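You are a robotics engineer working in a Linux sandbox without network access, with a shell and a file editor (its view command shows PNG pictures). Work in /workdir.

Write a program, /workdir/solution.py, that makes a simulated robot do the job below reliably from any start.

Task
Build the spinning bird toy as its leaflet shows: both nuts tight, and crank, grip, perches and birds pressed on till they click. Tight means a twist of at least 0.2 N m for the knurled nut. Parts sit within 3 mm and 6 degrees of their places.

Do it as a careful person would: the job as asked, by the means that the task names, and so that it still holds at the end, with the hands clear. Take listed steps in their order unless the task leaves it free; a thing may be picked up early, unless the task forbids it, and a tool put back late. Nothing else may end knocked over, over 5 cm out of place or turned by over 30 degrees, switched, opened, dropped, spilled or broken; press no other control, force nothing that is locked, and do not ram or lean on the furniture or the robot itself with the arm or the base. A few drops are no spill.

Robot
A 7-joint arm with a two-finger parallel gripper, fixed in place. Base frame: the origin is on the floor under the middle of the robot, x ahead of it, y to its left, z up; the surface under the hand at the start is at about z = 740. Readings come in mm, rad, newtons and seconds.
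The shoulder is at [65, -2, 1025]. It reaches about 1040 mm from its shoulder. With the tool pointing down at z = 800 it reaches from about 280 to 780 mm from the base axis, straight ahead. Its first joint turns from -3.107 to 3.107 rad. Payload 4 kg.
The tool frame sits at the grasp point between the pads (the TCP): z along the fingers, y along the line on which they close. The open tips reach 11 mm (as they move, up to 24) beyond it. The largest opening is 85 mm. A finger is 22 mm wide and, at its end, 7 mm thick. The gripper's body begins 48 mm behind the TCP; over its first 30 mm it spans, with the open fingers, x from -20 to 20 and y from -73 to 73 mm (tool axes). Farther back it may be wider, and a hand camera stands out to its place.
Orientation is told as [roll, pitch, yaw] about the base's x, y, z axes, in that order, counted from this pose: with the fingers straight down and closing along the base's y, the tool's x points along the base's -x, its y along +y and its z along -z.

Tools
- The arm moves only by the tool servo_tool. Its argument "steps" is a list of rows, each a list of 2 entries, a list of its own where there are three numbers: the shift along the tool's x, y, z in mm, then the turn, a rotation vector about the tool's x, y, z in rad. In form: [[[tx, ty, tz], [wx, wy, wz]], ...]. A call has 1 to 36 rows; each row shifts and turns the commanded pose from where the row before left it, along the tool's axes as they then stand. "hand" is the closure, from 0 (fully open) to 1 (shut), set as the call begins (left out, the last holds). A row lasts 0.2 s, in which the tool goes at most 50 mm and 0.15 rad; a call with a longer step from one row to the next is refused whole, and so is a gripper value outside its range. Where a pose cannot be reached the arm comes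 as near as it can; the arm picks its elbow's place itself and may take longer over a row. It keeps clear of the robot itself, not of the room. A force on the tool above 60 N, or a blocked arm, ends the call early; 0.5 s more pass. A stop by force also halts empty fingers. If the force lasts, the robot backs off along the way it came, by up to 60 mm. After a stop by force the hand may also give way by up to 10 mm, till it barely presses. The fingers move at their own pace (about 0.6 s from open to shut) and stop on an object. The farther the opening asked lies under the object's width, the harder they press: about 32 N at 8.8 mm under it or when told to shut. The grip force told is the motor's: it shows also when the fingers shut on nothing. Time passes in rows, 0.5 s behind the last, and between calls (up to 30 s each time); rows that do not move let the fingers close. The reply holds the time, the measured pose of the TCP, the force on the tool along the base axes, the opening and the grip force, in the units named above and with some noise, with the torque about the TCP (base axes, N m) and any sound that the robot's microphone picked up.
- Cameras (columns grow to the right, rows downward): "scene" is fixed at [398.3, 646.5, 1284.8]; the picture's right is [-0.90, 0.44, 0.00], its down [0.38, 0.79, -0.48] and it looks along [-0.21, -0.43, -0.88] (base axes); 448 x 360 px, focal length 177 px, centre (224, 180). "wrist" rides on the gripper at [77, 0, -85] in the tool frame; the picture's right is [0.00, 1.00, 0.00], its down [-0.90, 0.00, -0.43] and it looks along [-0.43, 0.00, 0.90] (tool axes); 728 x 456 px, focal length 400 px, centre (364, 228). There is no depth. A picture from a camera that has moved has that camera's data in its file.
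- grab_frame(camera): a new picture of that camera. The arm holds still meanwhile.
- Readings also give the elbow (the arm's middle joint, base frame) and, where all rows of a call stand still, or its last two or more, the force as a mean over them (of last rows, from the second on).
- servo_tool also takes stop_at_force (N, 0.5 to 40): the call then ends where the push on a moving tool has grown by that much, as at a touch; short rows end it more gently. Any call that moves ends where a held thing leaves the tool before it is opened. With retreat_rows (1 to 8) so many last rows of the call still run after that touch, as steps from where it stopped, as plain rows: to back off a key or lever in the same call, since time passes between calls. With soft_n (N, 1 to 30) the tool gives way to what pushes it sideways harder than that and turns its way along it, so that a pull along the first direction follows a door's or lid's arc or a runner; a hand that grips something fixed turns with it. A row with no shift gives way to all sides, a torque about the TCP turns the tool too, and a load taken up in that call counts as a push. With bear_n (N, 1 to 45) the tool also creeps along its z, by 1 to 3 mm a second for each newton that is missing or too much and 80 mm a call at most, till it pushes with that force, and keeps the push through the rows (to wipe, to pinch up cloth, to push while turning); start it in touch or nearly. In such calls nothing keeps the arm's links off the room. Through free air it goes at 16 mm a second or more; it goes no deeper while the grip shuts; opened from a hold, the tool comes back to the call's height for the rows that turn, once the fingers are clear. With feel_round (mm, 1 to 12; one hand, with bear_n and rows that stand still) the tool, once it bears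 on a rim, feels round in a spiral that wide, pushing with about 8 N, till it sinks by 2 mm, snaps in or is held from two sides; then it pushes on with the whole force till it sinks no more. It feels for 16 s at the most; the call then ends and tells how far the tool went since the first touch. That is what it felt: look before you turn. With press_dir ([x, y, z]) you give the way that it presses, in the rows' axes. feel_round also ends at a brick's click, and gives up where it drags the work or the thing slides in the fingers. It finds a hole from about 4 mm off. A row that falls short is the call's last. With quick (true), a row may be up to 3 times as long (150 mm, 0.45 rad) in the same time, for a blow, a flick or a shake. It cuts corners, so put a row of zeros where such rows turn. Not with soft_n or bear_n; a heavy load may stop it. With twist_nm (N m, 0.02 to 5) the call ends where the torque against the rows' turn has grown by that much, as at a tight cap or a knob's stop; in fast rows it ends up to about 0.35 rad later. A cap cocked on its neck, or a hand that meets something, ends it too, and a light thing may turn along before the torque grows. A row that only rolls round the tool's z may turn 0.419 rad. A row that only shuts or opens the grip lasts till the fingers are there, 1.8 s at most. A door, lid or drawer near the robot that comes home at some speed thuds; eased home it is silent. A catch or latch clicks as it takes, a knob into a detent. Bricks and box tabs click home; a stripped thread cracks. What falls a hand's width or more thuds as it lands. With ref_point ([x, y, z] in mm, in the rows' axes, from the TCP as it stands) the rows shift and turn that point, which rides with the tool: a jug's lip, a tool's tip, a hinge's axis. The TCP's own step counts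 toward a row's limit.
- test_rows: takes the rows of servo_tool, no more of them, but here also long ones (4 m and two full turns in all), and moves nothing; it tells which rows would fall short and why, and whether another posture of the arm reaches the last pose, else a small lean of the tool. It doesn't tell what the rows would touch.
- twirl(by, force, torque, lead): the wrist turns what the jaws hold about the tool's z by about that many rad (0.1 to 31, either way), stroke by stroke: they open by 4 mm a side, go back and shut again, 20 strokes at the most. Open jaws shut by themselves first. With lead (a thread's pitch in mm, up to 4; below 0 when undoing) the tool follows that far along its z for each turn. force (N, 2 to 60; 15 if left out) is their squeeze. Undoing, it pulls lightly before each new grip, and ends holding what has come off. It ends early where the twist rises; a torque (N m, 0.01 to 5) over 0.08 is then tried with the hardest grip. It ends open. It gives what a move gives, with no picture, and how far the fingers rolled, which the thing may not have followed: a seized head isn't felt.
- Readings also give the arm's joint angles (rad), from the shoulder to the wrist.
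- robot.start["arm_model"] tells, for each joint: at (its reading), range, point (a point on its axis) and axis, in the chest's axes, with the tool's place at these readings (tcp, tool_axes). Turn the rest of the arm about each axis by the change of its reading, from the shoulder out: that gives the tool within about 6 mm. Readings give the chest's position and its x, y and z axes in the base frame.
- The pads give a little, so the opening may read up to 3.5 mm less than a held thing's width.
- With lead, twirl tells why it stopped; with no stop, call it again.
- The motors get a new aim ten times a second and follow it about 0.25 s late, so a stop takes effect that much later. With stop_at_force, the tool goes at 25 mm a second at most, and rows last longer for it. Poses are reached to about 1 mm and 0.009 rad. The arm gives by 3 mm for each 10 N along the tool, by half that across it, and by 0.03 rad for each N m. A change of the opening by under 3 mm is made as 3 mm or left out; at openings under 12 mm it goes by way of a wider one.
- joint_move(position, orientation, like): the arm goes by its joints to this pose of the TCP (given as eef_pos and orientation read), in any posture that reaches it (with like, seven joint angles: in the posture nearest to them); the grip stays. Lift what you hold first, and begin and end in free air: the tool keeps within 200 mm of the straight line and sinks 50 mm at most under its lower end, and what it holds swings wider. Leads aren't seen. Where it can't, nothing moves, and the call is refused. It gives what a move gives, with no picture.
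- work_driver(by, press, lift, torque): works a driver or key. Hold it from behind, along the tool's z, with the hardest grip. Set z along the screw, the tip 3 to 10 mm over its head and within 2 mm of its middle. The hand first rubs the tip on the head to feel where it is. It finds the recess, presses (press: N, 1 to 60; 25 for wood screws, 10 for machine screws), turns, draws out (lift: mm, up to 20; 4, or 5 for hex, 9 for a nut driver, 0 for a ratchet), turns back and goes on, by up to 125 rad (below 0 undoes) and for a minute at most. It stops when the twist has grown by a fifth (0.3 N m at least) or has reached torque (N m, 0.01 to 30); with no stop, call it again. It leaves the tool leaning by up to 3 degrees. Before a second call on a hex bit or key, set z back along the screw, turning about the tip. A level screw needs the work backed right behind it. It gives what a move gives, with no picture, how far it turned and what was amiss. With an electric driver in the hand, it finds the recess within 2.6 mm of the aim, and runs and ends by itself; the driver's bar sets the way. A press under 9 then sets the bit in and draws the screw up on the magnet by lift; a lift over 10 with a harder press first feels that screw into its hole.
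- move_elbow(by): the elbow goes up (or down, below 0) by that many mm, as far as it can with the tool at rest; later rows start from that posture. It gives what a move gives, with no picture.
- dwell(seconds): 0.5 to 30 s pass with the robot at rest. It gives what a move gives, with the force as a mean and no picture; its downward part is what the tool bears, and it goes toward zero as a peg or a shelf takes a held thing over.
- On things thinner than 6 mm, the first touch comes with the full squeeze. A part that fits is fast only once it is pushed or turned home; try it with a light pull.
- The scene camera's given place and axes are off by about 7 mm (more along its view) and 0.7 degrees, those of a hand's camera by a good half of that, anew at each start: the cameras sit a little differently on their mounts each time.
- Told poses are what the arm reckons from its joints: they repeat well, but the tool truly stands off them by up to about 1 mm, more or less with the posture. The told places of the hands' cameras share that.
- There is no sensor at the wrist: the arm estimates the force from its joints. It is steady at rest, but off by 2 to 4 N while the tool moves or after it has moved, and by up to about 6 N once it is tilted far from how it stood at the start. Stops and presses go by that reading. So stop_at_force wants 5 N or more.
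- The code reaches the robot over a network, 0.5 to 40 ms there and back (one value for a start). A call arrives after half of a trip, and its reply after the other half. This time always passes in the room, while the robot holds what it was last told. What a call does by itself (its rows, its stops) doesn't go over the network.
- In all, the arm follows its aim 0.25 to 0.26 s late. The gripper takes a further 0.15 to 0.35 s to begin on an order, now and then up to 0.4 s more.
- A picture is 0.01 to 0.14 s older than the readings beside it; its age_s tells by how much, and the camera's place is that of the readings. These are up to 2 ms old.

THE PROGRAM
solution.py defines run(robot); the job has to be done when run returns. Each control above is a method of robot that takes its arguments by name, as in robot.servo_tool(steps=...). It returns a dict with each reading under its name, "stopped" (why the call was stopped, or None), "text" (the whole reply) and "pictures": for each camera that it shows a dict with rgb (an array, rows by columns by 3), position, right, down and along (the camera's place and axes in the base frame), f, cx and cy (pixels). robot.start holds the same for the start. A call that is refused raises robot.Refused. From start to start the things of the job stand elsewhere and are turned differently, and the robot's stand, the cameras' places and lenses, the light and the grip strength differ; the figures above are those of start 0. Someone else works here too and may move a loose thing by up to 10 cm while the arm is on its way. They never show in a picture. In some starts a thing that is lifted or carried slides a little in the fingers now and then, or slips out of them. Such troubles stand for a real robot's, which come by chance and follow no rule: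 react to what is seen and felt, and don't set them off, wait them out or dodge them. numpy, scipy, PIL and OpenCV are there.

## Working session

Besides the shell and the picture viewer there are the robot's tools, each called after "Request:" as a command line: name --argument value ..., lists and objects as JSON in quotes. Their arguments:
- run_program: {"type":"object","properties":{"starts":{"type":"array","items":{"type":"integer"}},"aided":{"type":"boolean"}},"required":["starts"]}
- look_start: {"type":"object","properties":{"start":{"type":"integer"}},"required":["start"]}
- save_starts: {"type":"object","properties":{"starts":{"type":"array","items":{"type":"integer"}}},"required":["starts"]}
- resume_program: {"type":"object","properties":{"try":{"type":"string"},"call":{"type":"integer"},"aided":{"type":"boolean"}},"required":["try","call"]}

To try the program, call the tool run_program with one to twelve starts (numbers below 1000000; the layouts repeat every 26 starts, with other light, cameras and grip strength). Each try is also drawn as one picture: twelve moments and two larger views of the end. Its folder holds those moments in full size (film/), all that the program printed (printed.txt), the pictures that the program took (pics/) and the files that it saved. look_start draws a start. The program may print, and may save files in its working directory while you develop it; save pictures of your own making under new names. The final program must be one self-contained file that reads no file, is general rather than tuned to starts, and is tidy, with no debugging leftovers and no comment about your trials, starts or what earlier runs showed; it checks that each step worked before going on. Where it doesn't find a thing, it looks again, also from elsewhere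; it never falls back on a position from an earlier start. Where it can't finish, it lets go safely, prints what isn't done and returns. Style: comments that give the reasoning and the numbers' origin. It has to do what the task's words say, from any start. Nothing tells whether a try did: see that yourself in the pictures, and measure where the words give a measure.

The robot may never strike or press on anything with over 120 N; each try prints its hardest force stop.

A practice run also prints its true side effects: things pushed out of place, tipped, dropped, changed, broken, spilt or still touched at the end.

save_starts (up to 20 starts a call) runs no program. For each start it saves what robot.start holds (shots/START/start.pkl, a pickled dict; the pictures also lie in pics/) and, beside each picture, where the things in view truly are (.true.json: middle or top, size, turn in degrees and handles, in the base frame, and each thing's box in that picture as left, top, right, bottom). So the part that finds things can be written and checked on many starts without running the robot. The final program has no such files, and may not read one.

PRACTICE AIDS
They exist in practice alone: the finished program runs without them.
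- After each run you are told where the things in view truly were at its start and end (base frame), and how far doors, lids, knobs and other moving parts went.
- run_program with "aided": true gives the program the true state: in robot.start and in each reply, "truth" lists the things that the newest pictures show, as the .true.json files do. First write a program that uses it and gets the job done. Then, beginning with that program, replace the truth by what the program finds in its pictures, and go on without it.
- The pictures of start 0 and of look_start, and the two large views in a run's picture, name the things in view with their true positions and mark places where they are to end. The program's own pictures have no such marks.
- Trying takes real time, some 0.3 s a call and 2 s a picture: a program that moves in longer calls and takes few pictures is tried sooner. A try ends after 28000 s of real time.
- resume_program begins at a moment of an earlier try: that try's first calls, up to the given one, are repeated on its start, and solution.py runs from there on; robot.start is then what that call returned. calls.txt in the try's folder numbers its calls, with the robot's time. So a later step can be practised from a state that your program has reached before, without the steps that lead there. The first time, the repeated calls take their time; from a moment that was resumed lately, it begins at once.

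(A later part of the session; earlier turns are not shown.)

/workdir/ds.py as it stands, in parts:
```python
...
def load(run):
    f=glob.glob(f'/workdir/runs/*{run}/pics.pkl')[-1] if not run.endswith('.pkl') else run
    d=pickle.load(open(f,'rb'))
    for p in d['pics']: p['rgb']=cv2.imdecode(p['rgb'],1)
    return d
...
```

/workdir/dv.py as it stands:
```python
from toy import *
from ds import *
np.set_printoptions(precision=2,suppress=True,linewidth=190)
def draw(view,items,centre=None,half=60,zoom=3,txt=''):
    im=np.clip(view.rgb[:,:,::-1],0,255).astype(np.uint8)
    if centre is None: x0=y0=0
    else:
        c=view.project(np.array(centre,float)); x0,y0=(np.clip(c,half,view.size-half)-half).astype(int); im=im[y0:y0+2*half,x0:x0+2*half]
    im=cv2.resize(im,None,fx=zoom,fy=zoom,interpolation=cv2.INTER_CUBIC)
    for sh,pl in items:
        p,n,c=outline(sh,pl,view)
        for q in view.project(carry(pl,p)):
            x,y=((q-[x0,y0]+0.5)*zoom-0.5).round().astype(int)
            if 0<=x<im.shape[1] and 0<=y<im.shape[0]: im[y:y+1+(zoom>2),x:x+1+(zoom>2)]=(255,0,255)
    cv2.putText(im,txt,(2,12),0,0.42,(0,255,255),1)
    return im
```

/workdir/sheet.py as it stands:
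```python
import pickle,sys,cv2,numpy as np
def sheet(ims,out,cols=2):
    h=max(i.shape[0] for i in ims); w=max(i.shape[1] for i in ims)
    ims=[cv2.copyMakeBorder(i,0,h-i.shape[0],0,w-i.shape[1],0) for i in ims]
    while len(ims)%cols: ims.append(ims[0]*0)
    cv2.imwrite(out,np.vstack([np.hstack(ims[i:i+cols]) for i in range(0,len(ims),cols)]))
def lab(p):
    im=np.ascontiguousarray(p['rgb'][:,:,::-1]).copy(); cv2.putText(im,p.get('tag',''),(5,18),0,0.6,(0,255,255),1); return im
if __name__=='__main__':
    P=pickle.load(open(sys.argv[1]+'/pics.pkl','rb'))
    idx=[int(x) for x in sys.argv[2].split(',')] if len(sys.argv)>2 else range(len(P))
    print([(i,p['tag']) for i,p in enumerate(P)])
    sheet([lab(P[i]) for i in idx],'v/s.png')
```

```bash
cd /workdir && cat src/p5_room.py src/p6_plan.py
```

```text
# ----------------------------------------------------------------------------------------------
# Room for the hand: clearances, ways and places to look from
# ----------------------------------------------------------------------------------------------

def tip_reach(width):
    """How far the fingertips lie beyond the TCP: they swing on links 57 mm long."""
    return 11.0 + (np.sqrt(57.1 ** 2 - (37.6 - (OPEN - width) / 2) ** 2) - 43.0) * 13 / 13.9


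def hand_boxes(width):
    """The hand as boxes in the tool frame (low corners, high corners); the two pads come first."""
    half, tip = width / 2, tip_reach(width)
    sided = [((-11, half, tip - 38), (11, half + 7, tip)),                    # pad
             ((-9, half + 6, tip - 42), (9, half + 14, tip - 6)),             # finger
             ((-15, half + 1, tip - 62), (15, half + 24, tip - 35)),          # knuckle
             ((-20, half - 8, tip - 72), (20, min(half + 38, 73), tip - 48)),  # links
             ((-20, 0, -80), (20, 73 - (OPEN - width) * 0.12, tip - 66))]
    boxes = []
    for low, high in sided:
        boxes += [(low, high), ((low[0], -high[1], low[2]), (high[0], -low[1], high[2]))]
    boxes += [((-38, -48, -150), (38, 48, -78)),          # body
              ((30, -24, -125), (100, 24, -72)),          # hand camera and its bracket
              ((-64, -20, -130), (-30, 20, -78)),         # box opposite the camera
              ((-46, -46, -345), (46, 46, -150)),         # wrist
              ((30, -48, -185), (88, 48, -140))]          # the arm's own camera module
    boxes = np.array(boxes, float)
    return boxes[:, 0], boxes[:, 1]


# The fingers are measured; the bulky parts of the hand are only known to a few mm.
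SLACK = np.array([0.0] * 4 + [1.0] * 6 + [4.0] * 5)
CORNERS = np.array([[i, j, k] for i in (0, 1) for j in (0, 1) for k in (0, 1)], float)


def box_distances(points, low, high):
    """Signed distance of each point (rows) from each box (columns)."""
    outside = np.maximum(low - points[:, None], points[:, None] - high)
    return length(np.maximum(outside, 0)) + np.minimum(outside.max(axis=2), 0)


class Room:
    """All that the hand must keep clear of: the table, the work board and clouds of points."""

    def __init__(self):
        self.board = None
        self.clouds = {}

    def on_board(self, points, margin=0.0):
        local = carry(inv(self.board), points)
        return np.all(np.abs(local[..., :2]) < BOARD_HALF + margin, axis=-1)

    def floor(self, points, margin=0.0):
        """The height of the surface under these points."""
        if self.board is None:
            return np.full(np.shape(points)[:-1], TABLE_Z + BOARD_THICK)
        return self.board[2, 3] - BOARD_THICK * ~self.on_board(points, margin)

    def obstacles(self, without=()):
        clouds = [cloud for name, cloud in self.clouds.items() if name not in without]
        return np.vstack(clouds) if clouds else np.zeros((0, 3))

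    def headroom(self, tools, width):
        """How far the hand stays above the board or table, for each pose."""
        low, high = hand_boxes(width)
        corners = (low[:, None] + CORNERS * (high - low)[:, None]).reshape(-1, 3)
        corners = corners @ np.swapaxes(tools[..., :3, :3], -1, -2) + tools[..., None, :3, 3]
        return (corners[..., 2] - self.floor(corners) - np.repeat(SLACK, 8)).min(axis=-1)

    def clearance(self, tool, width, points, load=None):
        """The least gap to the points, and to the surface below. load: held points, tool frame."""
        low, high = hand_boxes(width)
        gap, above = 60.0, self.headroom(tool, width)
        local = carry(inv(tool), points)
        near = local[(np.abs(local[:, :2]).max(axis=1) < 130) & (local[:, 2] < 55)]
        for part, boxes in ((near[near[:, 2] > -100], slice(0, 10)),
                            (near[near[:, 2] < -45], slice(10, None))):
            if len(part):
                gap = min(gap, (box_distances(part, low[boxes], high[boxes]) - SLACK[boxes]).min())
        # The forearm, 55 mm in radius, only matters for tall things.
        tall = points[points[:, 2] > TABLE_Z + 100]
        wrist, elbow = wrist_of(tool), posture(tool)[2]
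        if len(tall):
            share = np.clip((tall - wrist) @ (elbow - wrist) / FOREARM ** 2, 0, 1)
            gap = min(gap, length(tall - wrist - share[:, None] * (elbow - wrist)).min() - 65)
        if load is not None:
            held = carry(tool, load)
            above = min(above, (held[:, 2] - self.floor(held)).min())
            close = local[np.all((local > load.min(0) - 30) & (local < load.max(0) + 30), axis=1)]
            if len(close):
                gap = min(gap, cKDTree(load).query(close)[0].min() - 2)
        return gap, above

    def is_free(self, poses, width, points, margin, load=None):
        """Whether the hand keeps the margin on its way through the poses."""
        for a, b in zip(poses, poses[1:]):
            distance, angle = apart(a, b)
            count = int(np.ceil(max(distance, angle * 120) / 14)) or 1
            for k in range(1, count + 1):
                if min(self.clearance(between(a, b, k / count), width, points, load)) < margin:
                    return False
        return True


def within_span(tool):
    """The pose, drawn in towards the shoulder if the arm could not stretch that far."""
    out = wrist_of(tool) - SHOULDER
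    allowed = np.sqrt(max(724.0 ** 2 - out[2] ** 2, 0))
    return moved(tool, -unit(out * [1, 1, 0]) * max(length(out[:2]) - allowed, 0))


def arc(start, goal, height, spin_by):
    """Up to the height, round the shoulder while the hand turns, and down to the goal."""
    lean0, lean1, spin0 = lean_of(start), lean_of(goal), spin_of(start)
    out0, out1 = wrist_of(start) - SHOULDER, wrist_of(goal) - SHOULDER
    sweep = wrap(heading(out1) - heading(out0))
    z0, z1 = max(start[2, 3], height), max(goal[2, 3], height)
    count = int(max(abs(sweep) / 0.25, abs(spin_by) / 0.58, length(lean1 - lean0) / 0.29)) + 1
    poses = []
    for share in np.linspace(0, 1, count + 1):
        axes = tool_axes(lean0 + share * (lean1 - lean0), spin0 + share * spin_by)
        radius = length(out0[:2]) * (1 - share) + length(out1[:2]) * share
        at = SHOULDER + radius * level(heading(out0) + share * sweep) + WRIST_TO_TCP * axes[:, 2]
        at[2] = z0 + share * (z1 - z0)
        poses.append(within_span(pose(at, axes)))
    if z1 <= goal[2, 3]:
        poses.pop()
    return poses[int(z0 <= start[2, 3]):] + [goal]


def spins_between(start, goal, joint):
    """The ways to spin from one pose to the other, first the one that suits joint 7 best."""
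    spin = wrap(spin_of(goal) - spin_of(start))
    sweep = wrap(heading(wrist_of(goal) - SHOULDER) - heading(wrist_of(start) - SHOULDER))
    options = sorted((spin, spin - TURN, spin + TURN), key=lambda s: abs(joint + s - sweep))
    return [s for s in options[:2] if abs(joint + s - sweep) < 4.4]


def ways(room, start, goal, width, points, load=None, joint=None):
    """Free ways from start to goal, each a list of poses, the lowest first."""
    ends = [min(room.clearance(p, width, points, load)) for p in (start, goal)]
    margin = min(10.0, max(min(ends) - 1, 0.0))
    lowest = min(start[2, 3], goal[2, 3])
    heights = [lowest] + [h for h in TABLE_Z + np.arange(70, 350, 45) if h > lowest + 20]
    for spin in spins_between(start, goal, last_joint(start) if joint is None else joint):
        for height in heights:
            poses = arc(start, goal, height, spin)
            if room.is_free([start] + poses, width, points, margin, load):
                yield poses
                break


# Hand attitudes to look from: every 15 degrees of spin, upright or leaning in eight directions.
ATTITUDES = np.array([tool_axes(level(towards) * rad(lean), spin)
                      for lean in (0, 15, 30, 45) for spin in rad(np.arange(0, 360, 15))
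                      for towards in rad(np.arange(0, 360 if lean else 1, 45))])


def viewpoints(target, distance):
    """Tool poses that show the target from that distance, a little above the picture's middle
    where the fingers never are; also the direction from the target to the camera for each."""
    sight = ATTITUDES @ unit(MOUNT[:3, :3] @ [0, -0.1, 1])
    tools = np.tile(np.eye(4), (len(ATTITUDES), 1, 1))
    tools[:, :3, :3] = ATTITUDES
    tools[:, :3, 3] = target - distance * sight - ATTITUDES @ MOUNT[:3, 3]
    return tools, -sight


# ----------------------------------------------------------------------------------------------
# How each part can be held, and the choice of a hold that suits both ends of a move
# ----------------------------------------------------------------------------------------------

APPROACH = 35.0      # the last stretch to a part is straight along the fingers
HOVER = 7.0          # a held part waits this far above its pin while the camera checks both


class Hold:
    """The tool's pose in a part's frame. Only a final hold is steady enough to mount the part."""

    def __init__(self, tips, pitch, width, cost, final=True, frame=np.eye(4)):
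        # The fingers close along the frame's y and point down its z, turned by the pitch about y.
        axes = rot(Y * pitch) @ DOWN
        self.tool = frame @ pose(tips - axes[:, 2] * tip_reach(width), axes)
        self.width, self.cost, self.final = width, cost, final


def from_above(lowest, width, pitches=(0, -15, 15, -30, 30), frames=(np.eye(4),), cost=0.0):
    """Holds along the part's axis, the pads' lower corners at that height."""
    return [Hold(Z * (lowest + 11 * abs(np.sin(pitch))), pitch, width, cost + 2 * abs(pitch), True, frame)
            for pitch in rad(pitches) for frame in frames]


def from_aside(height, bite, width, frames=(np.eye(4),), cost=0.4, final=True):
    """Holds across the part's axis at that height, a pad's corner passing the axis by the bite.

    A lying part is stood up by one of these: at a pitch of 45 degrees the hand leans as much
    one way at the table as it leans the other way at the toy.
    """
    holds = []
    for pitch in rad([side * angle for side in (-1, 1) for angle in range(45, 136, 15)]):
        side, sin, cos = np.sign(pitch), abs(np.sin(pitch)), np.cos(pitch) + 1e-9
        across = np.array([side * abs(cos), 0, -sin * np.sign(cos)])      # along the pad's end
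        chord = bite * cos / sin + min(bite / abs(cos), 22) * across[2]
        tips = np.array([-side * bite, 0, height - chord / 2]) + 11 * across
        # With a negative pitch the camera is below at the toy, where it sees socket and peg.
        holds += [Hold(tips, pitch, width, cost + (pitch > 0) * final, final and abs(pitch) < 1.1, frame)
                  for frame in frames]
    return holds


def spins(count):
    return np.array([turned(Z * TURN * k / count) for k in range(count)])


ROUND = 24           # a round part is tried in this many turns about its axis


class Part:
    """A part of the kit: where it is, where it goes, and how it may be held and laid down.

    rests: the directions in its frame that point up when it lies on a floor;
    entry: how far above its seat it first meets its pin;
    symmetry: turns about z after which it looks the same; freedom: turns it may be mounted in.
    """

    def __init__(self, name, shape, holds, rests, parent=None, seat=(0, 0, 0), entry=PEG,
                 symmetry=1, freedom=ROUND):
        self.name, self.shape, self.rests = name, shape, unit(rests)
        self.parent, self.seat, self.entry = parent, np.array(seat, float), entry
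        self.symmetry, self.freedom = symmetry, freedom
        self.kind = name.split()[-1]
        self.holds = [hold for hold in holds if self.is_clear_of(hold)]
        self.pose, self.on_pin, self.fast = None, False, False
        self.bad_picks = []          # tool poses from which taking it went wrong

    def is_clear_of(self, hold):
        """Whether the hand touches the part with the pads' faces alone."""
        points, owners = self.shape.skin()
        solid = self.shape.colours[owners] != "orange"      # the beak gives the pads no hold
        local = carry(inv(hold.tool), points[solid])
        return box_distances(local, *hand_boxes(hold.width + 2.5)).min() > 0

    def middle(self):
        return carry(self.pose, self.shape.middle)

    def same_poses(self):
        """The poses that look like the present one; a round part's first has its y level."""
        place = self.pose
        if self.symmetry == ROUND and abs(place[2, 2]) < 0.99:
            place = place @ turned(Z * heading(place[2, :2]))
        return place @ spins(self.symmetry)

    def resting_poses(self, spot):
        """Its stable poses round that spot of a floor, in every heading."""
        poses = []
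        for up in self.rests:
            axes = rot(swing(up, Z))
            origin = -(axes @ self.shape.middle) * [1, 1, 0] - Z * (self.shape.corners @ up).min()
            poses.append(pose(spot) @ spins(ROUND) @ pose(origin, axes))
        return np.concatenate(poses)


def make_kit():
    """All parts by name, in the leaflet's order."""
    crosswise, lengthwise = turned(Z * np.pi / 2), turned(X * np.pi / 2)

    def both_ways(frame):
        return frame @ spins(2)

    def by_ends(size, bite, x=0.0):
        """Holds by top and bottom, for a lying part whose sides are out of reach."""
        frame = pose([x, 0, size / 2]) @ lengthwise
        return from_aside(0, bite, size, [frame], 0.8, False)

    def by_ends_on_flank(size, bite, x):
        return [hold for frame in both_ways(crosswise) for hold in
                from_aside(0, bite, size, [pose([x, 0, size / 2]) @ frame @ lengthwise], 0.8, False)]

    # The base is lifted by its two middle pins, between which its weight lies.
    middle = pose(X * (PINS["red"] + PINS["yellow"]) / 2)
    span = PINS["yellow"] - PINS["red"] + 6
    base = Part("base", BASE, from_above(3, span, frames=both_ways(middle @ crosswise)), [Z])
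    kit = [base]
    for colour, x in PINS.items():
        kit.append(Part(f"{colour} gear", gear_shape(colour), from_above(11, 18.7), [Z], base,
                        (x, 0, WASHER), PIN_TOP - WASHER, TEETH[colour], TEETH[colour]))
    gears = dict(zip(PINS, kit[1:]))
    kit.append(Part("bridge", BRIDGE, from_above(-2, 34, (0, -12, 12, -24, 24), both_ways(middle)), [Z],
                    base, (0, 0, POST_TOP), STUD_TOP - POST_TOP, freedom=1))
    # The wrist turns a nut about the tool's z, so only holds in line with it are final.
    holds = from_above(3, 25.6, [0]) + from_above(6, 25.6, [0], cost=0.5)
    for pitch in rad(np.r_[-135:0:15, 15:136:15]):
        holds += [Hold(Z * 8.8 + rot(Y * pitch) @ [aside, 0, -depth], pitch, 25.6,
                       1.5 + abs(aside) / 20 - depth / 5, False) for depth in (5, 1.5) for aside in (0, -7, 7)]
    for name, x in zip(("first nut", "second nut"), STUDS):
        kit.append(Part(name, NUT, holds, [Z, X, -X], base, (x, 0, POST_TOP + BRIDGE_THICK),
                        STUD_TOP - POST_TOP - BRIDGE_THICK, ROUND))
    # Crank and birds lie on a flank, so they are held by their two ends.
    ends = both_ways(pose(X * 12.9) @ crosswise)
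    holds = from_aside(17, 5.8, 44, ends) + from_aside(17, 4, 44, ends, 2) + from_above(8, 44, frames=ends)
    holds += by_ends_on_flank(21, 6.5, 0)
    crank = Part("crank", CRANK, holds, [(-0.05, 1, 0), (-0.05, -1, 0)], gears["green"], Z * HUB_TOP)
    holds = from_aside(13, 6.5, 16) + from_aside(13, 4, 16, cost=2) + from_above(8, 16) + by_ends(24, 6.5)
    kit += [crank, Part("grip", GRIP, holds, [X, -X], crank, (CRANK_THROW, 0, CRANK_TOP), symmetry=ROUND)]
    for colour, top in PERCHES.items():
        height = max(top - 14, top * 0.65)
        holds = from_aside(height, 6, 15) + from_aside(height, 4, 15, cost=2) + from_above(top - 20, 15)
        holds += by_ends(top + PEG, 6) if top + PEG < OPEN - 8 else []
        kit.append(Part(f"{colour} perch", perch_shape(colour), holds, [X, -X], gears[colour],
                        Z * HUB_TOP, symmetry=ROUND))
    ends = both_ways(pose(X * -4) @ crosswise)
    holds = from_aside(26.5, 7.5, 46, ends) + from_aside(26.5, 5, 46, ends, 2) + by_ends_on_flank(26, 6.5, -4)
    for (colour, top), perch in zip(PERCHES.items(), kit[-3:]):
        kit.append(Part(f"{colour} bird", bird_shape(colour), holds, [(0, 1, 0.05), (0, -1, 0.05)],
                        perch, Z * top))
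    return {part.name: part for part in kit}


class Option:
    """One hold at one pose of the part, with the opening that has room there."""

    def __init__(self, hold, place, cost):
        self.hold, self.place, self.cost = hold, place, cost
        self.tool = place @ hold.tool
        self.opening = None


def options(room, holds, places, least_headroom=0.8):
    """The pairs of hold and pose that the arm reaches with the hand above the floor, best first."""
    found = []
    for hold in holds:
        tools = places @ hold.tool
        backed = tools @ pose(-Z * APPROACH)
        strains = np.maximum(strain(tools), strain(backed))
        fits = (strains < 0.92) & (tools[:, 2, 2] < 0.05)
        for width in (hold.width, hold.width + 8):
            fits &= room.headroom(tools, width) > least_headroom
        costs = hold.cost + 1.5 * strains ** 2 + 0.08 * last_joint(tools) ** 2
        found += [Option(hold, places[k], costs[k]) for k in np.flatnonzero(fits)]
    return sorted(found, key=lambda option: option.cost)


def has_room(room, option, points, margins, lift=0.0):
    """Checks the way in and out. The widest free opening is noted, and a tight spot costs more."""
    if option.opening is None:
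        option.opening = 0.0
        points = points[length(points - option.tool[:3, 3]) < 480]
        way = [option.tool @ pose(-Z * back) for back in (0, APPROACH / 2, APPROACH)]
        raised = [moved(option.tool, Z * up) for up in (0, lift / 2, lift)]
        gap = min(room.clearance(tool, option.hold.width, points)[0] for tool in raised)
        for margin in margins if gap > 1.5 else ():
            opening = min(option.hold.width + margin, OPEN)
            gaps, aboves = zip(*[room.clearance(tool, opening, points) for tool in way])
            if min(gaps) > 1.5 and min(aboves) > 0.5:
                option.opening = opening
                option.cost += 3 / min(gap, *gaps) + 0.05 * (margins[0] - margin)
                break
    return option.opening > 0


def best_options(room, candidates, points, margins, lift, count=3):
    """The few best candidates that have room."""
    found = []
    for option in candidates:
        if len(found) >= count and option.cost > sorted(o.cost for o in found)[count - 1]:
            break
        if has_room(room, option, points, margins, lift):
            found.append(option)
    return sorted(found, key=lambda option: option.cost)[:count]


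PICK_MARGINS, RELEASE_MARGINS = (18, 12, 8), (12, 8)


def mounting_options(room, part, hold, seats):
    return best_options(room, options(room, [hold], seats), room.obstacles([part.name]),
                        RELEASE_MARGINS, part.entry + HOVER)


def direct_picks(room, part, places, ends):
    """Picks from one of the places, with a hold for which ends gives a cost at the far end."""
    candidates = options(room, list(ends), places)
    for option in candidates:
        option.cost += ends[option.hold]
    candidates.sort(key=lambda option: option.cost)
    return best_options(room, candidates, room.obstacles([part.name]), PICK_MARGINS, 20)


def free_spots(room, part, count=5):
    """Places on the board with room all round, at an easy reach and near the part."""
    grid = np.mgrid[-380:381:20, -120:121:20, 0:1].reshape(3, -1).T
    spots = carry(room.board, grid)
    room_round = cKDTree(room.obstacles([part.name])[:, :2]).query(spots[:, :2])[0]
    costs = (np.abs(length((spots - SHOULDER)[:, :2]) - 500) / 100 - np.minimum(room_round, 110) / 25
             + length(spots - part.middle()) / 400 + 100 * (room_round < part.shape.radius + 12))
    found = []
    for index in np.argsort(costs):
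        if costs[index] < 50 and len(found) < count and all(length(spots[index] - s) > 50 for s in found):
            found.append(spots[index])
    return found


def staging_plan(room, part, ends):
    """A pick, and a place to lay the part down from where a final hold can be had."""
    points = room.obstacles([part.name])
    usable = {option.hold for option in options(room, part.holds, part.same_poses())}
    for spot in free_spots(room, part):
        places, onward = [], {}
        for place in part.resting_poses(spot):
            found = options(room, list(ends), place @ spins(min(part.symmetry, 4)))
            if found:
                places.append(place)
                onward[place.tobytes()] = min(option.cost + ends[option.hold] for option in found)
        puts = {}
        for hold in [hold for hold in part.holds if hold in usable and places]:
            candidates = options(room, [hold], np.array(places), 0.3)
            for option in candidates:
                option.cost += onward[option.place.tobytes()] - hold.cost
            candidates.sort(key=lambda option: option.cost)
            for put in best_options(room, candidates, points, RELEASE_MARGINS, 20, 1):
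                puts[hold] = put
        costs = {hold: put.cost for hold, put in puts.items()}
        for pick in direct_picks(room, part, part.same_poses(), costs):
            if direct_picks(room, part, puts[pick.hold].place @ spins(part.symmetry), ends):
                return pick, puts[pick.hold]
    return None
```

```bash
cd /workdir && cat src/p7_find.py
```

```text
# ----------------------------------------------------------------------------------------------
# Finding things: pictures are laid onto planes, and there they agree only on what lies in them
# ----------------------------------------------------------------------------------------------

class Chart:
    """A grid of square cells in the x-y plane of a frame."""

    def __init__(self, frame, low, high, cell):
        self.corner, self.cell = frame @ pose([*low, 0]), cell
        self.size = tuple(int((b - a) / cell) + 1 for a, b in zip(low, high))

    def lay(self, view, image, up=0.0):
        seen = inv(view.camera) @ self.corner @ pose(Z * up)
        lens = np.array([[view.focal, 0, view.centre[0]], [0, view.focal, view.centre[1]], [0, 0, 1]])
        return cv2.warpPerspective(image, lens @ (seen[:3, [0, 1, 3]] * [self.cell, self.cell, 1]),
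                                   self.size, flags=cv2.INTER_LINEAR | cv2.WARP_INVERSE_MAP)

    def mean(self, layers, up=0.0, least=1):
        """The mean of the layers in each cell that at least so many of them show, else 0."""
        total, count = np.moveaxis(sum(self.lay(view, image, up) for view, image in layers), -1, 0)
        return np.where(count > least - 0.5, total / np.maximum(count, 0.5), 0)

    def points(self, rows, columns, up=0.0):
        return carry(self.corner, np.stack(np.broadcast_arrays(columns * self.cell, rows * self.cell, up), -1))


def layers_of(views, image_of, hidden=()):
    """For each view an image and where it counts: not on the fingers, nor on the hidden points."""
    layers = []
    for view in views:
        counts = np.ones(view.rgb.shape[:2], np.float32)
        for corners in [carry(view.tool, piece) for _, piece in view.fingers.pieces] + list(hidden):
            if np.all((corners - view.eye) @ view.camera[:3, 2] > 5):
                hull = cv2.convexHull(view.project(corners).astype(np.int32))
                cv2.fillConvexPoly(counts, hull, 0)
        counts = cv2.erode(counts, np.ones((9, 9)))
        layers.append((view, np.dstack([image_of(view) * counts, counts]).astype(np.float32)))
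    return layers


def brightness(view):
    return np.log(view.rgb.mean(axis=2) + 10)


def contrast(view, fine=1.5, coarse=9.0):
    """Brightness against the near surroundings, so that soft shadows drop out."""
    light = brightness(view)
    return np.clip(cv2.GaussianBlur(light, (0, 0), fine) - cv2.GaussianBlur(light, (0, 0), coarse), -0.1, 0.1)


def roundness(view):
    """High where edges of all directions lie close together, as on a nut; low on a straight edge."""
    light = brightness(view).astype(np.float32)
    slopes = np.dstack([cv2.Sobel(light, -1, 1, 0), cv2.Sobel(light, -1, 0, 1)])
    strength = length(slopes)[..., None]
    x, y = np.moveaxis(slopes * strength / (strength ** 2 + 0.25 ** 2), -1, 0)
    xx, xy, yy = (cv2.GaussianBlur(product, (0, 0), 7) for product in (x * x, x * y, y * y))
    return (xx + yy) / 2 - np.hypot((xx - yy) / 2, xy)


def find_rectangle(chart, image, half, rim, yaws):
    """The pose of the rectangle that is brightest just inside its edge, against just outside."""
    reach = int((length(half) + rim) / chart.cell) + 1
    y, x = np.mgrid[-reach:reach + 1, -reach:reach + 1] * chart.cell
    found = []
    for yaw in yaws:
        cos, sin = np.cos(yaw), np.sin(yaw)
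        out = np.maximum(np.abs(x * cos + y * sin) - half[0], np.abs(y * cos - x * sin) - half[1])
        kernel = (np.clip(-out / chart.cell, -1, 1) * (np.abs(out) < rim)).astype(np.float32)
        scores = cv2.filter2D(image, -1, kernel / np.abs(kernel).sum(), borderType=cv2.BORDER_CONSTANT)
        _, score, _, (column, row) = cv2.minMaxLoc(scores)
        found.append((score, pose(chart.points(row, column), chart.corner[:3, :3] @ rot(Z * yaw))))
    return max(found, key=lambda item: item[0])[::-1]


def find_board(views, near=None):
    """The dark board on the light table, with y pointing away from the robot; and a score."""
    layers = layers_of(views, contrast)
    if near is None:
        chart = Chart(pose(Z * (TABLE_Z + BOARD_THICK)), (-200, -1000), (1200, 1000), 5.0)
        near, _ = find_rectangle(chart, -chart.mean(layers), BOARD_HALF, 12, rad(np.arange(0, 180, 1.5)))
    chart = Chart(near, -BOARD_HALF - 40, BOARD_HALF + 40, 1.5)
    board, score = find_rectangle(chart, -chart.mean(layers), BOARD_HALF, 6, rad(np.arange(-1.5, 1.6, 0.25)))
    return board @ turned(Z * np.pi * (board[:3, 1] @ (board[:3, 3] - SHOULDER) < 0)), score


# The leaflet stands beyond the board and leans back; its face is 420 x 306 mm, at 60 degrees.
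LEAFLET_HALF, LEAFLET_LONG, LEAFLET_SLOPE = 210.0, 306.0, rad(60)


def find_leaflet(views, board):
    """The middle of the leaflet's lower edge: on its plane all views show the same print."""
    layers = layers_of(views, lambda view: contrast(view, 2.0, 6.0))
    found = []
    for across in np.arange(195, 360, 5):
        for yaw in rad(np.arange(-14, 15, 2)):
            frame = board @ pose([0, across, -BOARD_THICK], rot(Z * yaw) @ rot(X * LEAFLET_SLOPE))
            chart = Chart(frame, (-480, 12), (480, 140), 4.0)
            laid = np.array([chart.lay(view, image) for view, image in layers])
            values, count = laid[..., 0], laid[..., 1].sum(axis=0)
            agree = (values.sum(axis=0) ** 2 - (values ** 2).sum(axis=0)) / np.maximum(count, 1)
            sums = np.convolve(agree.sum(axis=0) - 0.01, np.ones(int(2 * LEAFLET_HALF / chart.cell)), "same")
            found.append((sums.max(), frame @ pose(X * (np.argmax(sums) * chart.cell - 480))))
    return max(found, key=lambda item: item[0])[1]


def leaflet_cloud(frame, doubt):
    """Points on its face, taken wider (the print ends before the paper) and nearer by the doubt."""
    half = LEAFLET_HALF + 20 + doubt
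    face = np.mgrid[-half:half + 1:10, -doubt:LEAFLET_LONG + 10:10, 0:1].reshape(3, -1).T
    return carry(frame, face + Z * doubt)


def find_plank(part, views, chart, top, hidden=()):
    """Poses to try for base or bridge: the rectangle of its colour, either way round."""
    layers = layers_of(views, lambda view: view.mask(part.shape.colour), hidden)
    corners = part.shape.pieces[0][1]
    place, _ = find_rectangle(chart, chart.mean(layers, top), corners[:, :2].max(axis=0), 14,
                              rad(np.arange(0, 180, 2)))
    return list(moved(place, Z * (top - corners[:, 2].max())) @ spins(2))


def coloured_points(colour, views, chart, heights, hidden=(), share=0.68):
    """The points of space that show this colour in nearly all of the views that see them."""
    layers = layers_of(views, lambda view: view.mask(colour), hidden)
    return np.vstack([chart.points(*np.nonzero(chart.mean(layers, up, 2) > share), up) for up in heights])


def round_points(views, chart, hidden):
    """The middles of small round things of any colour, the most marked first."""
    image = chart.mean(layers_of(views, roundness, hidden), 4.0, 2).astype(np.float32)
    image = cv2.GaussianBlur(image, (0, 0), 4 / chart.cell)
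    span = int(24 / chart.cell) | 1
    rows, columns = np.nonzero((image == cv2.dilate(image, np.ones((span, span)))) & (image > 0.015))
    order = np.argsort(-image[rows, columns])
    return chart.points(rows[order], columns[order], 4.0)


def heaps(points, radius, least=8):
    """The middles of the heaps of about that radius among the points, the biggest first."""
    middles, free = [], np.ones(len(points), bool)
    crowds = cKDTree(points).query_ball_point(points, radius / 2, return_length=True)
    while free.any():
        seed = np.argmax(crowds * free)
        middle = points[seed]
        for _ in range(5):
            near = free & (length(points - middle) < radius)
            middle = points[near].mean(axis=0)
        middles += [(near.sum(), middle)] * int(near.sum() >= least)
        free &= ~near
        free[seed] = False
    return [middle for _, middle in sorted(middles, key=lambda item: -item[0])]


UPRIGHT_TURNS = TURNS[TURNS[:, 2, 2] > 0.85]


def guesses(part, middle, views):
    """Poses to start a fit from, for a part that lies round that middle in any attitude."""
    shape = part.shape
    if part.kind == "nut":
        tilts = [level(a) * tilt for tilt in (0.75, 1.5) for a in np.arange(8) * TURN / 8]
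        return [pose(middle, rot(tilt)) @ pose(-shape.middle) for tilt in [0 * Z, X * np.pi] + tilts]
    if part.kind == "gear":    # the colours' cover tells little about the teeth's phase
        found = rough_poses(shape, middle, views, UPRIGHT_TURNS, 2) + rough_poses(shape, middle, views, count=2)
        return [place @ turned(Z * TURN / part.symmetry * k / 3) for place in found for k in range(3)]
    return rough_poses(shape, middle, views)


def best_fit(part, places, views, others):
    """The best of the fits from these poses; a cylinder is also tried end for end."""
    fits = sorted((fit(part.shape, place, views, (8, 5), others) for place in places), key=lambda f: -f[1])
    places = [place for place, _ in fits[:3]]
    if part.symmetry == ROUND:
        middle = pose(part.shape.middle)
        places = places[:2] + [place @ middle @ turned(X * np.pi) @ inv(middle) for place in places[:2]]
    return max((fit(part.shape, place, views, (6, 4, 3, 2), others) for place in places), key=lambda f: f[1])


def views_of(middle, views, count=3):
    """The nearest few views that show the point well."""
    shown = [view for view in views if view.inside(view.project(middle), 15)
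             and not view.blocked(unit(middle - view.eye)[None], length(middle - view.eye)[None])[0]]
    return sorted(shown, key=lambda view: length(view.eye - middle))[:count]
```

```bash
cd /workdir && cat src/p8_observe.py; cat t10.py ds.py
```

```text
# ----------------------------------------------------------------------------------------------
# Looking: the observer moves the hand camera about and keeps track of where everything is
# ----------------------------------------------------------------------------------------------

GOOD_FIT = 0.5       # a right pose lays 0.65 to 0.9 of the outline on edges, a wrong one under 0.4
SCAN_HEIGHT = 340.0  # from here the hand passes over everything, and a nut is still 30 pixels wide


class Observer:
    def __init__(self, robot):
        self.robot, self.arm, self.room, self.kit = robot, Arm(robot), Room(), make_kit()
        self.base = self.kit["base"]
        self.mount_error = np.eye(4)
        self.part = self.hold = self.held = None     # what is in the hand, how, and its pose there

    def log(self, *words):  #DEV
        pass  #DEV
  #DEV
    def put(self, part, place):
        part.pose = place
        self.room.clouds[part.name] = carry(place, part.shape.skin()[0])

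    def forget(self, part):
        part.pose = None
        self.room.clouds.pop(part.name, None)

    def put_toy(self, place):
        """Notes a new pose of the base, and so of all that is mounted on it."""
        shift = place @ inv(self.base.pose)
        for part in self.kit.values():
            if part is self.base or part.on_pin:
                self.put(part, shift @ part.pose)

    def loose_parts(self, *without):
        return [part for part in self.kit.values()
                if part is not self.base and not part.on_pin and part not in without]

    def others(self, *without):
        return [(part.shape, part.pose) for part in self.kit.values()
                if part.pose is not None and part is not self.part and part not in without]

    def covers(self, colour=None):
        """The corners of the known parts' pieces, or only of those with that colour."""
        found = []
        for shape, place in self.others():
            rings = [(own, circle(radius, z, x)) for own, x, z, radius, _ in shape.circles]
            found += [carry(place, corners) for own, corners in shape.pieces + rings if colour in (None, own)]
        return found

    # -- getting about

    def snap(self):
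        self.frame = self.robot.grab_frame(camera="wrist")  #DEV
        return View(self.frame["pictures"]["wrist"], self.arm.width, self.mount_error)  #DEV
        picture = self.robot.grab_frame(camera="wrist")["pictures"]["wrist"]
        return View(picture, self.arm.width, self.mount_error)

    def travel(self, goal, width=None):
        """Goes to the goal through free air. Returns False if there is no way."""
        arm = self.arm
        load = None if self.part is None else carry(self.held, self.part.shape.skin(5.0)[0])
        points = self.room.obstacles([self.part.name] if self.part else [])
        for poses in ways(self.room, arm.aim, goal, max(arm.width, width or 0), points, load, arm.joints[6]):
            if arm.reaches(poses):
                arm.go(poses, width=width, rest=1)
                return True
        return False

    def look(self, target, distance, wish):
        """A view of the target from where wish, given the directions to the camera, is least."""
        tools, backs = viewpoints(target, distance)
        strains = strain(tools)
        costs = (wish(backs, tools) + 3 * strains ** 2 + 1e3 * (strains > 0.9)
                 + length(tools[:, :3, 3] - self.arm.aim[:3, 3]) / 300
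                 + 0.3 * np.abs(last_joint(tools) - self.arm.joints[6]))
        points = self.room.obstacles()
        around = points[np.abs(length(points - target) - distance / 2 - 20) < distance / 2 - 20] - target
        tries = 0
        for index in np.argsort(costs):
            if costs[index] > 500 or tries == 8:
                break
            along = around @ backs[index]
            if (np.any((along > 0) & (length(around) ** 2 - along ** 2 < 12 ** 2))
                    or min(self.room.clearance(tools[index], OPEN, points)) < 12):
                continue
            tries += 1
            if self.travel(tools[index], OPEN):
                return self.snap()
        return None

    def look_round(self, target, distance, count=2, slant=0.4):
        """Views of the target from directions at least 40 degrees apart, where that can be."""
        views = []
        for _ in range(count):
            def wish(backs, _):
                return 3 * np.abs(angle_between(backs, Z) - slant) + sum(
                    8 * np.maximum(0.7 - angle_between(backs, view.eye - target), 0) for view in views)
            view = self.look(target, distance, wish) or self.look(target, distance + 70, wish)
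            views += [view] if view else []
        if not views:
            raise Trouble("there is no place to look from")
        return views

    def scan(self, across=30.0):
        """Views straight down along the board, so close together that three show each spot."""
        board = self.room.board
        targets = carry(board, [[along, across, 0] for along in np.arange(-440, 441, 110)])
        if length(targets[-1] - self.arm.aim[:3, 3]) < length(targets[0] - self.arm.aim[:3, 3]):
            targets = targets[::-1]
        views = [self.look(target, SCAN_HEIGHT, lambda backs, tools: 4 * angle_between(backs, Z)
                           + 2 * np.abs(tools[:, :3, 1] @ board[:3, 0])) for target in targets]
        return [view for view in views if view]

    def overview(self, headings):
        """Views outwards from a ring that lies higher than anything on the table."""
        arm, views = self.arm, []
        for towards in sorted(rad(headings), reverse=bool(heading(arm.aim[:3, 3]) > 0.3)):
            goal = pose(SHOULDER + 450 * level(towards) + 65 * Z,
                        tool_axes(np.cross(level(towards), Z) * rad(40), towards + np.pi))
            if not views:    # the planning assumes the elbow up and joints 3 and 5 near zero
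                angles = Rotation.from_matrix(goal[:3, :3] @ DOWN).as_euler("xyz")
                try:
                    arm.call("joint_move", position=goal[:3, 3].tolist(), orientation=angles.tolist(),
                             like=[towards, -0.1, 0, 1.7, 0, 0.8, 0])
                except self.robot.Refused:
                    continue
            if self.travel(goal, OPEN):
                views.append(self.snap())
                arm.rebias(views[-1].tool, 1 / len(views))
        return views

    # -- finding things

    def board_chart(self, cell):
        """The board and a strip of the table round it."""
        return Chart(self.room.board, -BOARD_HALF - [130, 110], BOARD_HALF + [130, 150], cell)

    def survey(self):
        """Finds the board, the leaflet and all parts, and calibrates the camera on the base."""
        room, high = self.room, self.overview([70, 35, 0, -35])
        room.board, score = find_board(high)
        if score < 0.015:    # a board in plain sight gives 0.025 to 0.06
            high += self.overview([105, 52, 17, -17, -70])
            room.board, score = find_board(high)
        if score < 0.01:
            raise Trouble("the work board is not to be seen")
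        views = self.scan()
        chart = self.board_chart(4.0)
        room.clouds["leaflet"] = leaflet_cloud(find_leaflet(high + views, room.board), 20)
        room.clouds["unsorted"] = np.vstack([coloured_points(colour, views, chart, np.arange(10, 116, 8))
                                             for colour in PINS])
        close = self.calibrate(find_plank(self.base, views, chart, BASE_HEIGHT))
        for view in high + views:
            view.correct(self.mount_error)
        room.board, _ = find_board(views, room.board)
        room.clouds["leaflet"] = leaflet_cloud(find_leaflet(high + views + close, room.board), 6)
        self.find_parts(self.loose_parts(), views, self.board_chart(4.0))
        del room.clouds["unsorted"]
        # The board carries wooden pegs and a cradle, up to 13 mm high, that fingertips could meet.
        tops = coloured_points("wood", views, Chart(room.board, 6 - BOARD_HALF, BOARD_HALF - 6, 2.0),
                               (4, 7, 10, 13), self.covers(), 0.5)
        room.clouds["fixtures"] = np.vstack([tops, tops - 4 * Z])
        self.log("survey", views + high)  #DEV

    def calibrate(self, places):
        """Views of the base with the wrist spun all round give the camera's true seat."""
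        self.put(self.base, places[0])
        views = [self.look(places[0][:3, 3], distance, lambda backs, tools: 4 * np.abs(
                 angle_between(backs, Z) - slant) + 3 * np.abs(last_joint(tools) - joint))
                 for joint, slant, distance in ((0, 0.1, 260), (-1.4, 0.7, 200), (-2.4, 0.3, 200),
                                                (-2.4, 0.8, 230), (0, 0.8, 200), (1.4, 0.7, 200),
                                                (2.4, 0.3, 170), (2.4, 0.8, 230))]
        views = [view for view in views if view]
        if len(views) < 4:
            raise Trouble("the base cannot be seen from enough sides")
        mount_error, place, quality = max((calibrate(BASE, place, views) for place in places),
                                          key=lambda found: found[2])
        self.log("calibrate", self.base, quality, place, views)  #DEV
        if quality < 0.6:
            raise Trouble("the views of the base do not agree")
        self.mount_error = mount_error
        for view in views:
            view.correct(mount_error)
        self.put(self.base, place)
        return views

    def find_parts(self, parts, views, chart, on_others=False):
        """Looks for the parts on the chart. What is known already is blanked out of the views."""
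        # The dull ones come last, when all that might be taken for them is blanked out.
        for part in sorted(parts, key=lambda part: {"bridge": -1, "grip": 1, "nut": 2}.get(part.kind, 0)):
            colour = part.shape.colour
            hidden = self.covers(colour if on_others else None)
            if part.kind in ("base", "bridge"):
                groups = [find_plank(part, views, chart, BASE_HEIGHT if part is self.base else top, hidden)
                          for top in ((15,) if part is self.base else (15, 45))]
                middles = [carry(places[0], part.shape.middle) for places in groups]
            elif part.kind == "nut":
                middles = round_points(views, chart, hidden)[:8]
            else:
                heights = np.arange(-7, PERCHES.get(colour, 0) + 50, chart.cell)
                middles = heaps(coloured_points(colour, views, chart, heights, hidden), part.shape.radius + 4)[:5]
            best = None, GOOD_FIT - 0.05
            for index, middle in enumerate(middles):
                near = views_of(middle, views)
                if len(near) > 1 and best[1] < 0.72:
                    places = groups[index] if part.kind in ("base", "bridge") else guesses(part, middle, near)
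                    found = best_fit(part, places, near, self.others(part))
                    self.log("candidate", part, found[1], found[0], near)  #DEV
                    best = max(best, found, key=lambda found: found[1])
            if best[0] is not None:
                self.put(part, self.settled(part, best[0]))

    def settled(self, part, place):
        """The pose, set right by the knowledge that a loose part rests on what is under it."""
        if part is self.base:
            return place
        up = place[2, :3]
        rests = [Z, -Z, *part.rests] + [unit(up * [1, 1, 0])] * (part.symmetry == ROUND)
        rest = min(rests, key=lambda rest: angle_between(rest, up))
        # Outlines give the tilt to 2 degrees; that of the short, dark grip only to 6.
        if angle_between(rest, up) < rad(9 if part.kind == "grip" else 3.5):
            middle = pose(part.shape.middle)
            place = place @ middle @ turned(swing(rest, up)) @ inv(middle)
        points = carry(place, part.shape.skin()[0])
        sunk = (self.room.floor(points, -3) - points[:, 2]).max()
        return moved(place, Z * sunk) if -1.5 < sunk < 3 else place

    def measure(self, part):
        """Looks at a loose part closely. Returns whether it is about where it was thought to be."""
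        big = part.kind in ("base", "bridge")
        views = self.look_round(part.middle(), max(150, 110 + 1.1 * part.shape.radius), 2 + big)
        others = self.others(part)
        place, quality = best_fit(part, [part.pose] + [part.pose @ turned(Z * np.pi)] * big, views, others)
        if quality < 0.7 and not big:
            place, quality = max((place, quality), best_fit(part, guesses(part, part.middle(), views),
                                                            views, others), key=lambda found: found[1])
        self.log("measure", part, quality, place, views)  #DEV
        if quality > GOOD_FIT and part is self.base:
            self.put_toy(place)
        elif quality > GOOD_FIT:
            self.put(part, self.settled(part, place))
        return quality > GOOD_FIT

    def search(self, part):
        """Looks for a part that has gone: first round its last place, then all over the table."""
        old, last = part.pose, None if part.pose is None else part.middle()
        self.forget(part)
        if last is not None:
            last[2] = self.room.board[2, 3]
            views = self.look_round(last, SCAN_HEIGHT, 3, 0.35)
            span = 170 + part.shape.radius
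            for on_others in (False, True):
                if part.pose is None:
                    self.find_parts([part], views, Chart(pose(last), (-span, -span), (span, span), 4.0), on_others)
        if part.pose is None:
            views = self.scan(-70) + self.scan(130)
            for on_others in (False, True):
                if part.pose is None:
                    self.find_parts([part], views, self.board_chart(4.0), on_others)
        if part is self.base:    # what is mounted has gone with it
            found, part.pose = part.pose, old
            self.put_toy(old if found is None else found)
        if part.pose is None:
            raise Trouble(f"the {part.name} is nowhere to be seen")

    def locate(self, part):
        if part.pose is None or not self.measure(part):
            self.search(part)
            if not self.measure(part):
                raise Trouble(f"the {part.name} cannot be made out")

    def inspect(self, part, seat):
        """Looks at a part that has been put on. Returns its height above its seat, or None."""
        views = self.look_round(carry(seat, part.shape.middle), max(150, 110 + 0.9 * part.shape.radius),
                                slant=0.8)
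        others, prior = self.others(part), (seat, seat, [0.5, 0.5, 5, 0.005, 0.005, 1])
        places = [moved(seat, Z * up) for up in (0, 4, 8)]
        place, quality = max((fit(part.shape, place, views, (6, 4, 2), others, prior) for place in places),
                             key=lambda found: found[1])
        if quality < GOOD_FIT and part.symmetry < ROUND and part.freedom > 1:    # it may have been spun
            places = [seat @ turned(Z * angle / part.symmetry) for angle in rad(np.arange(0, 360, 20))]
            place, quality = max((fit(part.shape, place, views, (8, 4, 2), others, (place, *prior[1:]))
                                  for place in places), key=lambda found: found[1])
        self.log("inspect", part, quality, place, views)  #DEV
        if quality < 0.35:
            return None
        own = inv(seat) @ place
        self.put(part, seat @ turned(Z * heading(own[:3, 0])))
        return own[2, 3]
from dv import *
import time,sys
C=pickle.load(open('cal.pkl','rb')); I=pickle.load(open('inst.pkl','rb'))
NAMES={'toy base':'base','gear bridge':'bridge','green crank':'crank','crank grip':'grip'}
kit0=make_kit(); ims=[]
class O(Observer):
    def __init__(s): s.kit=copy.deepcopy(kit0); s.base=s.kit['base']; s.room=Room(); s.part=None; s.c={}
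    def log(s,w,p,q,pl,v): s.c.setdefault(p.name,[]).append(round(float(q),2))
for st in [SETS[int(k)] for k in sys.argv[1].split(',')]:
    d=load(st); o=O(); S=[View(p,p['width'],C[st][0]) for p in d['pics'] if p['tag']=='survey']
    o.room.board,_=find_board([View(p,p['width']) for p in d['pics'] if p['tag']=='ring']); o.room.board,_=find_board(S,o.room.board); o.put(o.base,C[st][1])
    t=time.time(); o.find_parts(o.loose_parts(),S,o.board_chart(4.0)); t=time.time()-t; out=[]
    for n,p in list(o.kit.items())[1:]:
        T=[t for q in d['pics'] for t in q['truth'] or [] if NAMES.get(t['name'],t['name'])==n or (p.kind=='nut' and 'nut' in t['name'])]
        e='MISSING' if p.pose is None else round(min([length(np.array(t['centre'])-p.middle()) for t in T]+[999]))
        out.append(f"{n[:2]+p.kind[:2]} {e} {o.c.get(n)}".replace(', ',' '))
    print(st[-3:],f'{t:.0f}s',' | '.join(out))
    ch=Chart(o.room.board,6-BOARD_HALF,BOARD_HALF-6,2.0); tops=coloured_points('wood',S,ch,(4,7,10,13),o.covers(),0.5)
    ch=Chart(o.room.board,-BOARD_HALF-30,BOARD_HALF+30,1.3); im=np.dstack([ch.mean(layers_of(S,lambda v:v.rgb[...,k]),5) for k in (2,1,0)]).clip(0,255).astype(np.uint8)
    for x,y,_ in carry(inv(ch.corner),tops)/1.3: im[int(round(y)),int(round(x))]=(255,0,255)
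    ims.append(im[::-1])
sheet(ims,f'v/s{sys.argv[1][0]}.png',2)
import pickle,glob,cv2,numpy as np
from sheet import sheet,lab
def load(run):
    f=glob.glob(f'/workdir/runs/*{run}/pics.pkl')[-1] if not run.endswith('.pkl') else run
    d=pickle.load(open(f,'rb'))
    for p in d['pics']: p['rgb']=cv2.imdecode(p['rgb'],1)
    return d
SETS=['009_start100']+[f'010_start{s}' for s in (104,106,112,118,121,123,128,116)]
```

```bash
cd /workdir && cat dv.py sheet.py; python3 -c "
import pickle
I=pickle.load(open('inst.pkl','rb'))
print(type(I), len(I)); 
k=list(I)[0] if isinstance(I,dict) else 0
print(k, type(I[k])); print(I[k] if not isinstance(I[k],list) else [ (type(x), x if not hasattr(x,'__len__') else len(x)) for x in I[k][:3]])
from ds import *
d=load('010_start104'); print(d.keys()); print([p['tag'] for p in d['pics']]); print(d['pics'][5]['truth'][:3])
" | cut -c1-1500
```

```text
from toy import *
from ds import *
np.set_printoptions(precision=2,suppress=True,linewidth=190)
def draw(view,items,centre=None,half=60,zoom=3,txt=''):
    im=np.clip(view.rgb[:,:,::-1],0,255).astype(np.uint8)
    if centre is None: x0=y0=0
    else:
        c=view.project(np.array(centre,float)); x0,y0=(np.clip(c,half,view.size-half)-half).astype(int); im=im[y0:y0+2*half,x0:x0+2*half]
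    im=cv2.resize(im,None,fx=zoom,fy=zoom,interpolation=cv2.INTER_CUBIC)
    for sh,pl in items:
        p,n,c=outline(sh,pl,view)
        for q in view.project(carry(pl,p)):
            x,y=((q-[x0,y0]+0.5)*zoom-0.5).round().astype(int)
            if 0<=x<im.shape[1] and 0<=y<im.shape[0]: im[y:y+1+(zoom>2),x:x+1+(zoom>2)]=(255,0,255)
    cv2.putText(im,txt,(2,12),0,0.42,(0,255,255),1)
    return im
import pickle,sys,cv2,numpy as np
def sheet(ims,out,cols=2):
    h=max(i.shape[0] for i in ims); w=max(i.shape[1] for i in ims)
    ims=[cv2.copyMakeBorder(i,0,h-i.shape[0],0,w-i.shape[1],0) for i in ims]
    while len(ims)%cols: ims.append(ims[0]*0)
    cv2.imwrite(out,np.vstack([np.hstack(ims[i:i+cols]) for i in range(0,len(ims),cols)]))
def lab(p):
    im=np.ascontiguousarray(p['rgb'][:,:,::-1]).copy(); cv2.putText(im,p.get('tag',''),(5,18),0,0.6,(0,255,255),1); return im
if __name__=='__main__':
    P=pickle.load(open(sys.argv[1]+'/pics.pkl','rb'))
    idx=[int(x) for x in sys.argv[2].split(',')] if len(sys.argv)>2 else range(len(P))
    print([(i,p['tag']) for i,p in enumerate(P)])
    sheet([lab(P[i]) for i in idx],'v/s.png')
<class 'list'> 143
0 <class 'dict'>
{'set': '009_start100', 'name': 'toy base', 'idx': [13, 14, 15, 16, 17, 18], 'pose': array([[-9.23289236e-01,  3.83492525e-01,  2.16903070e-02,
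         5.76271020e+02],
       [-3.83599074e-01, -9.23499365e-01, -8.20307138e-04,
        -1.43954122e+02],
       [ 1.97164031e-02, -9.07776244e-03,  9.99764401e-01,
         7.68645416e+02],
       [ 0.00000000e+00,  0.00000000e+00,  0.00000000e+00,
         1.00000000e+00]]), 'q': np.float64(0.8607656414488746), 'truth': {'name': 'toy base', 'centre': [577.0, -144.0, 776.0], 'size': [286.0, 84.0, 56.0], 'yaw': -158.0, 'tilt': 1, 'foot_top_z': [745.0, 807.0]}}
dict_keys(['pics', 'truth'])
['ring', 'ring', 'ring', 'ring', 'survey', 'survey', 'survey', 'survey', 'survey', 'survey', 'survey', 'survey', 'survey', 'base', 'base', 'base', 'base', 'base', 'base', 'gear bridge', 'gear bridge', 'gear bridge', 'green crank', 'green crank', 'green crank', 'blue bird', 'blue bird', 'blue bird', 'crank grip', 'crank grip', 'crank grip', 'blue perch', 'blue perch', 'blue perch', 'yellow perch', 'yellow perch', 'yellow perch', 'red perch', 'red perch', 'red perch', 'yellow bird', 'yellow bird', 'yellow bird', 'red bird', 'red bird', 'red bird', 'red gear', 'red gear', 'red gear', 'green gear', 'green gear', 'green gear', 'knurled nut[200.0, 482.0, 751.0]', 'knurled nut[200.0, 482.0, 751.0]', 'knurled nut[200.0, 482.0, 751.0]', 'yellow gear', 'yellow gear', 'yellow gear', 'knurled nut[255.0, 350.0, 757.0]', 'knurled nut[255.0, 350.0, 757.0]', 'knurled nut[255.0, 350.0, 757.0]', 'blue gear', 'blue gear', 'blue gear']
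[{'name': 'toy base', 'centre': [590.0, 301.0, 778.0], 'size': [286.0, 84.0, 56.0], 'yaw': -78.0, 'tilt': 0, 'foot_top_z': [750.0, 806.0]}, {'name': 'green gear', 'centre': [419.0, 562.0, 767.0], 'size': [71.0, 71.0, 37.0], 'yaw': 93.0, 'tilt': 15, 'foot_top_z': [736.0, 798.0]}, {'name': 'red gear', 'centre': [507.0, 485.0, 765.0], 'size': [55.0, 55.0, 37.0], 'yaw': 142.0, 'tilt': 16, 'foot_top_z': [739.0, 791.0]}]
```

```bash
cd /workdir && time python3 t10.py 1
```

```text
104 25s grge 1 [0.81] | rege MISSING [0.31 0.15 0.24 0.2 0.14] | yege MISSING [0.16 0.27 0.15 0.11 0.09] | blge MISSING [0.17 0.26 0.24 0.15 0.17] | brbr 1 [0.84] | finu 493 [0.64 0.53 0.51 0.52 0.44 0.49 0.51 0.51] | senu 101 [0.53 0.51 0.52 0.44 0.49 0.51 0.51 0.59] | crcr 17 [0.54 0.24 0.22 0.46] | grgr 1 [0.44 0.86] | blpe 10 [0.12 0.69 0.14 0.44 0.65] | yepe 5 [0.21 0.33 0.19 0.61 0.2] | repe 1 [0.14 0.33 0.84] | blbi MISSING [0.26 0.44 0.32 0.16 0.23] | yebi MISSING [0.25 0.26 0.27 0.22 0.24] | rebi 8 [0.18 0.24 0.49 0.21]
real	0m30.787s
user	0m29.627s
sys	0m0.873s
```

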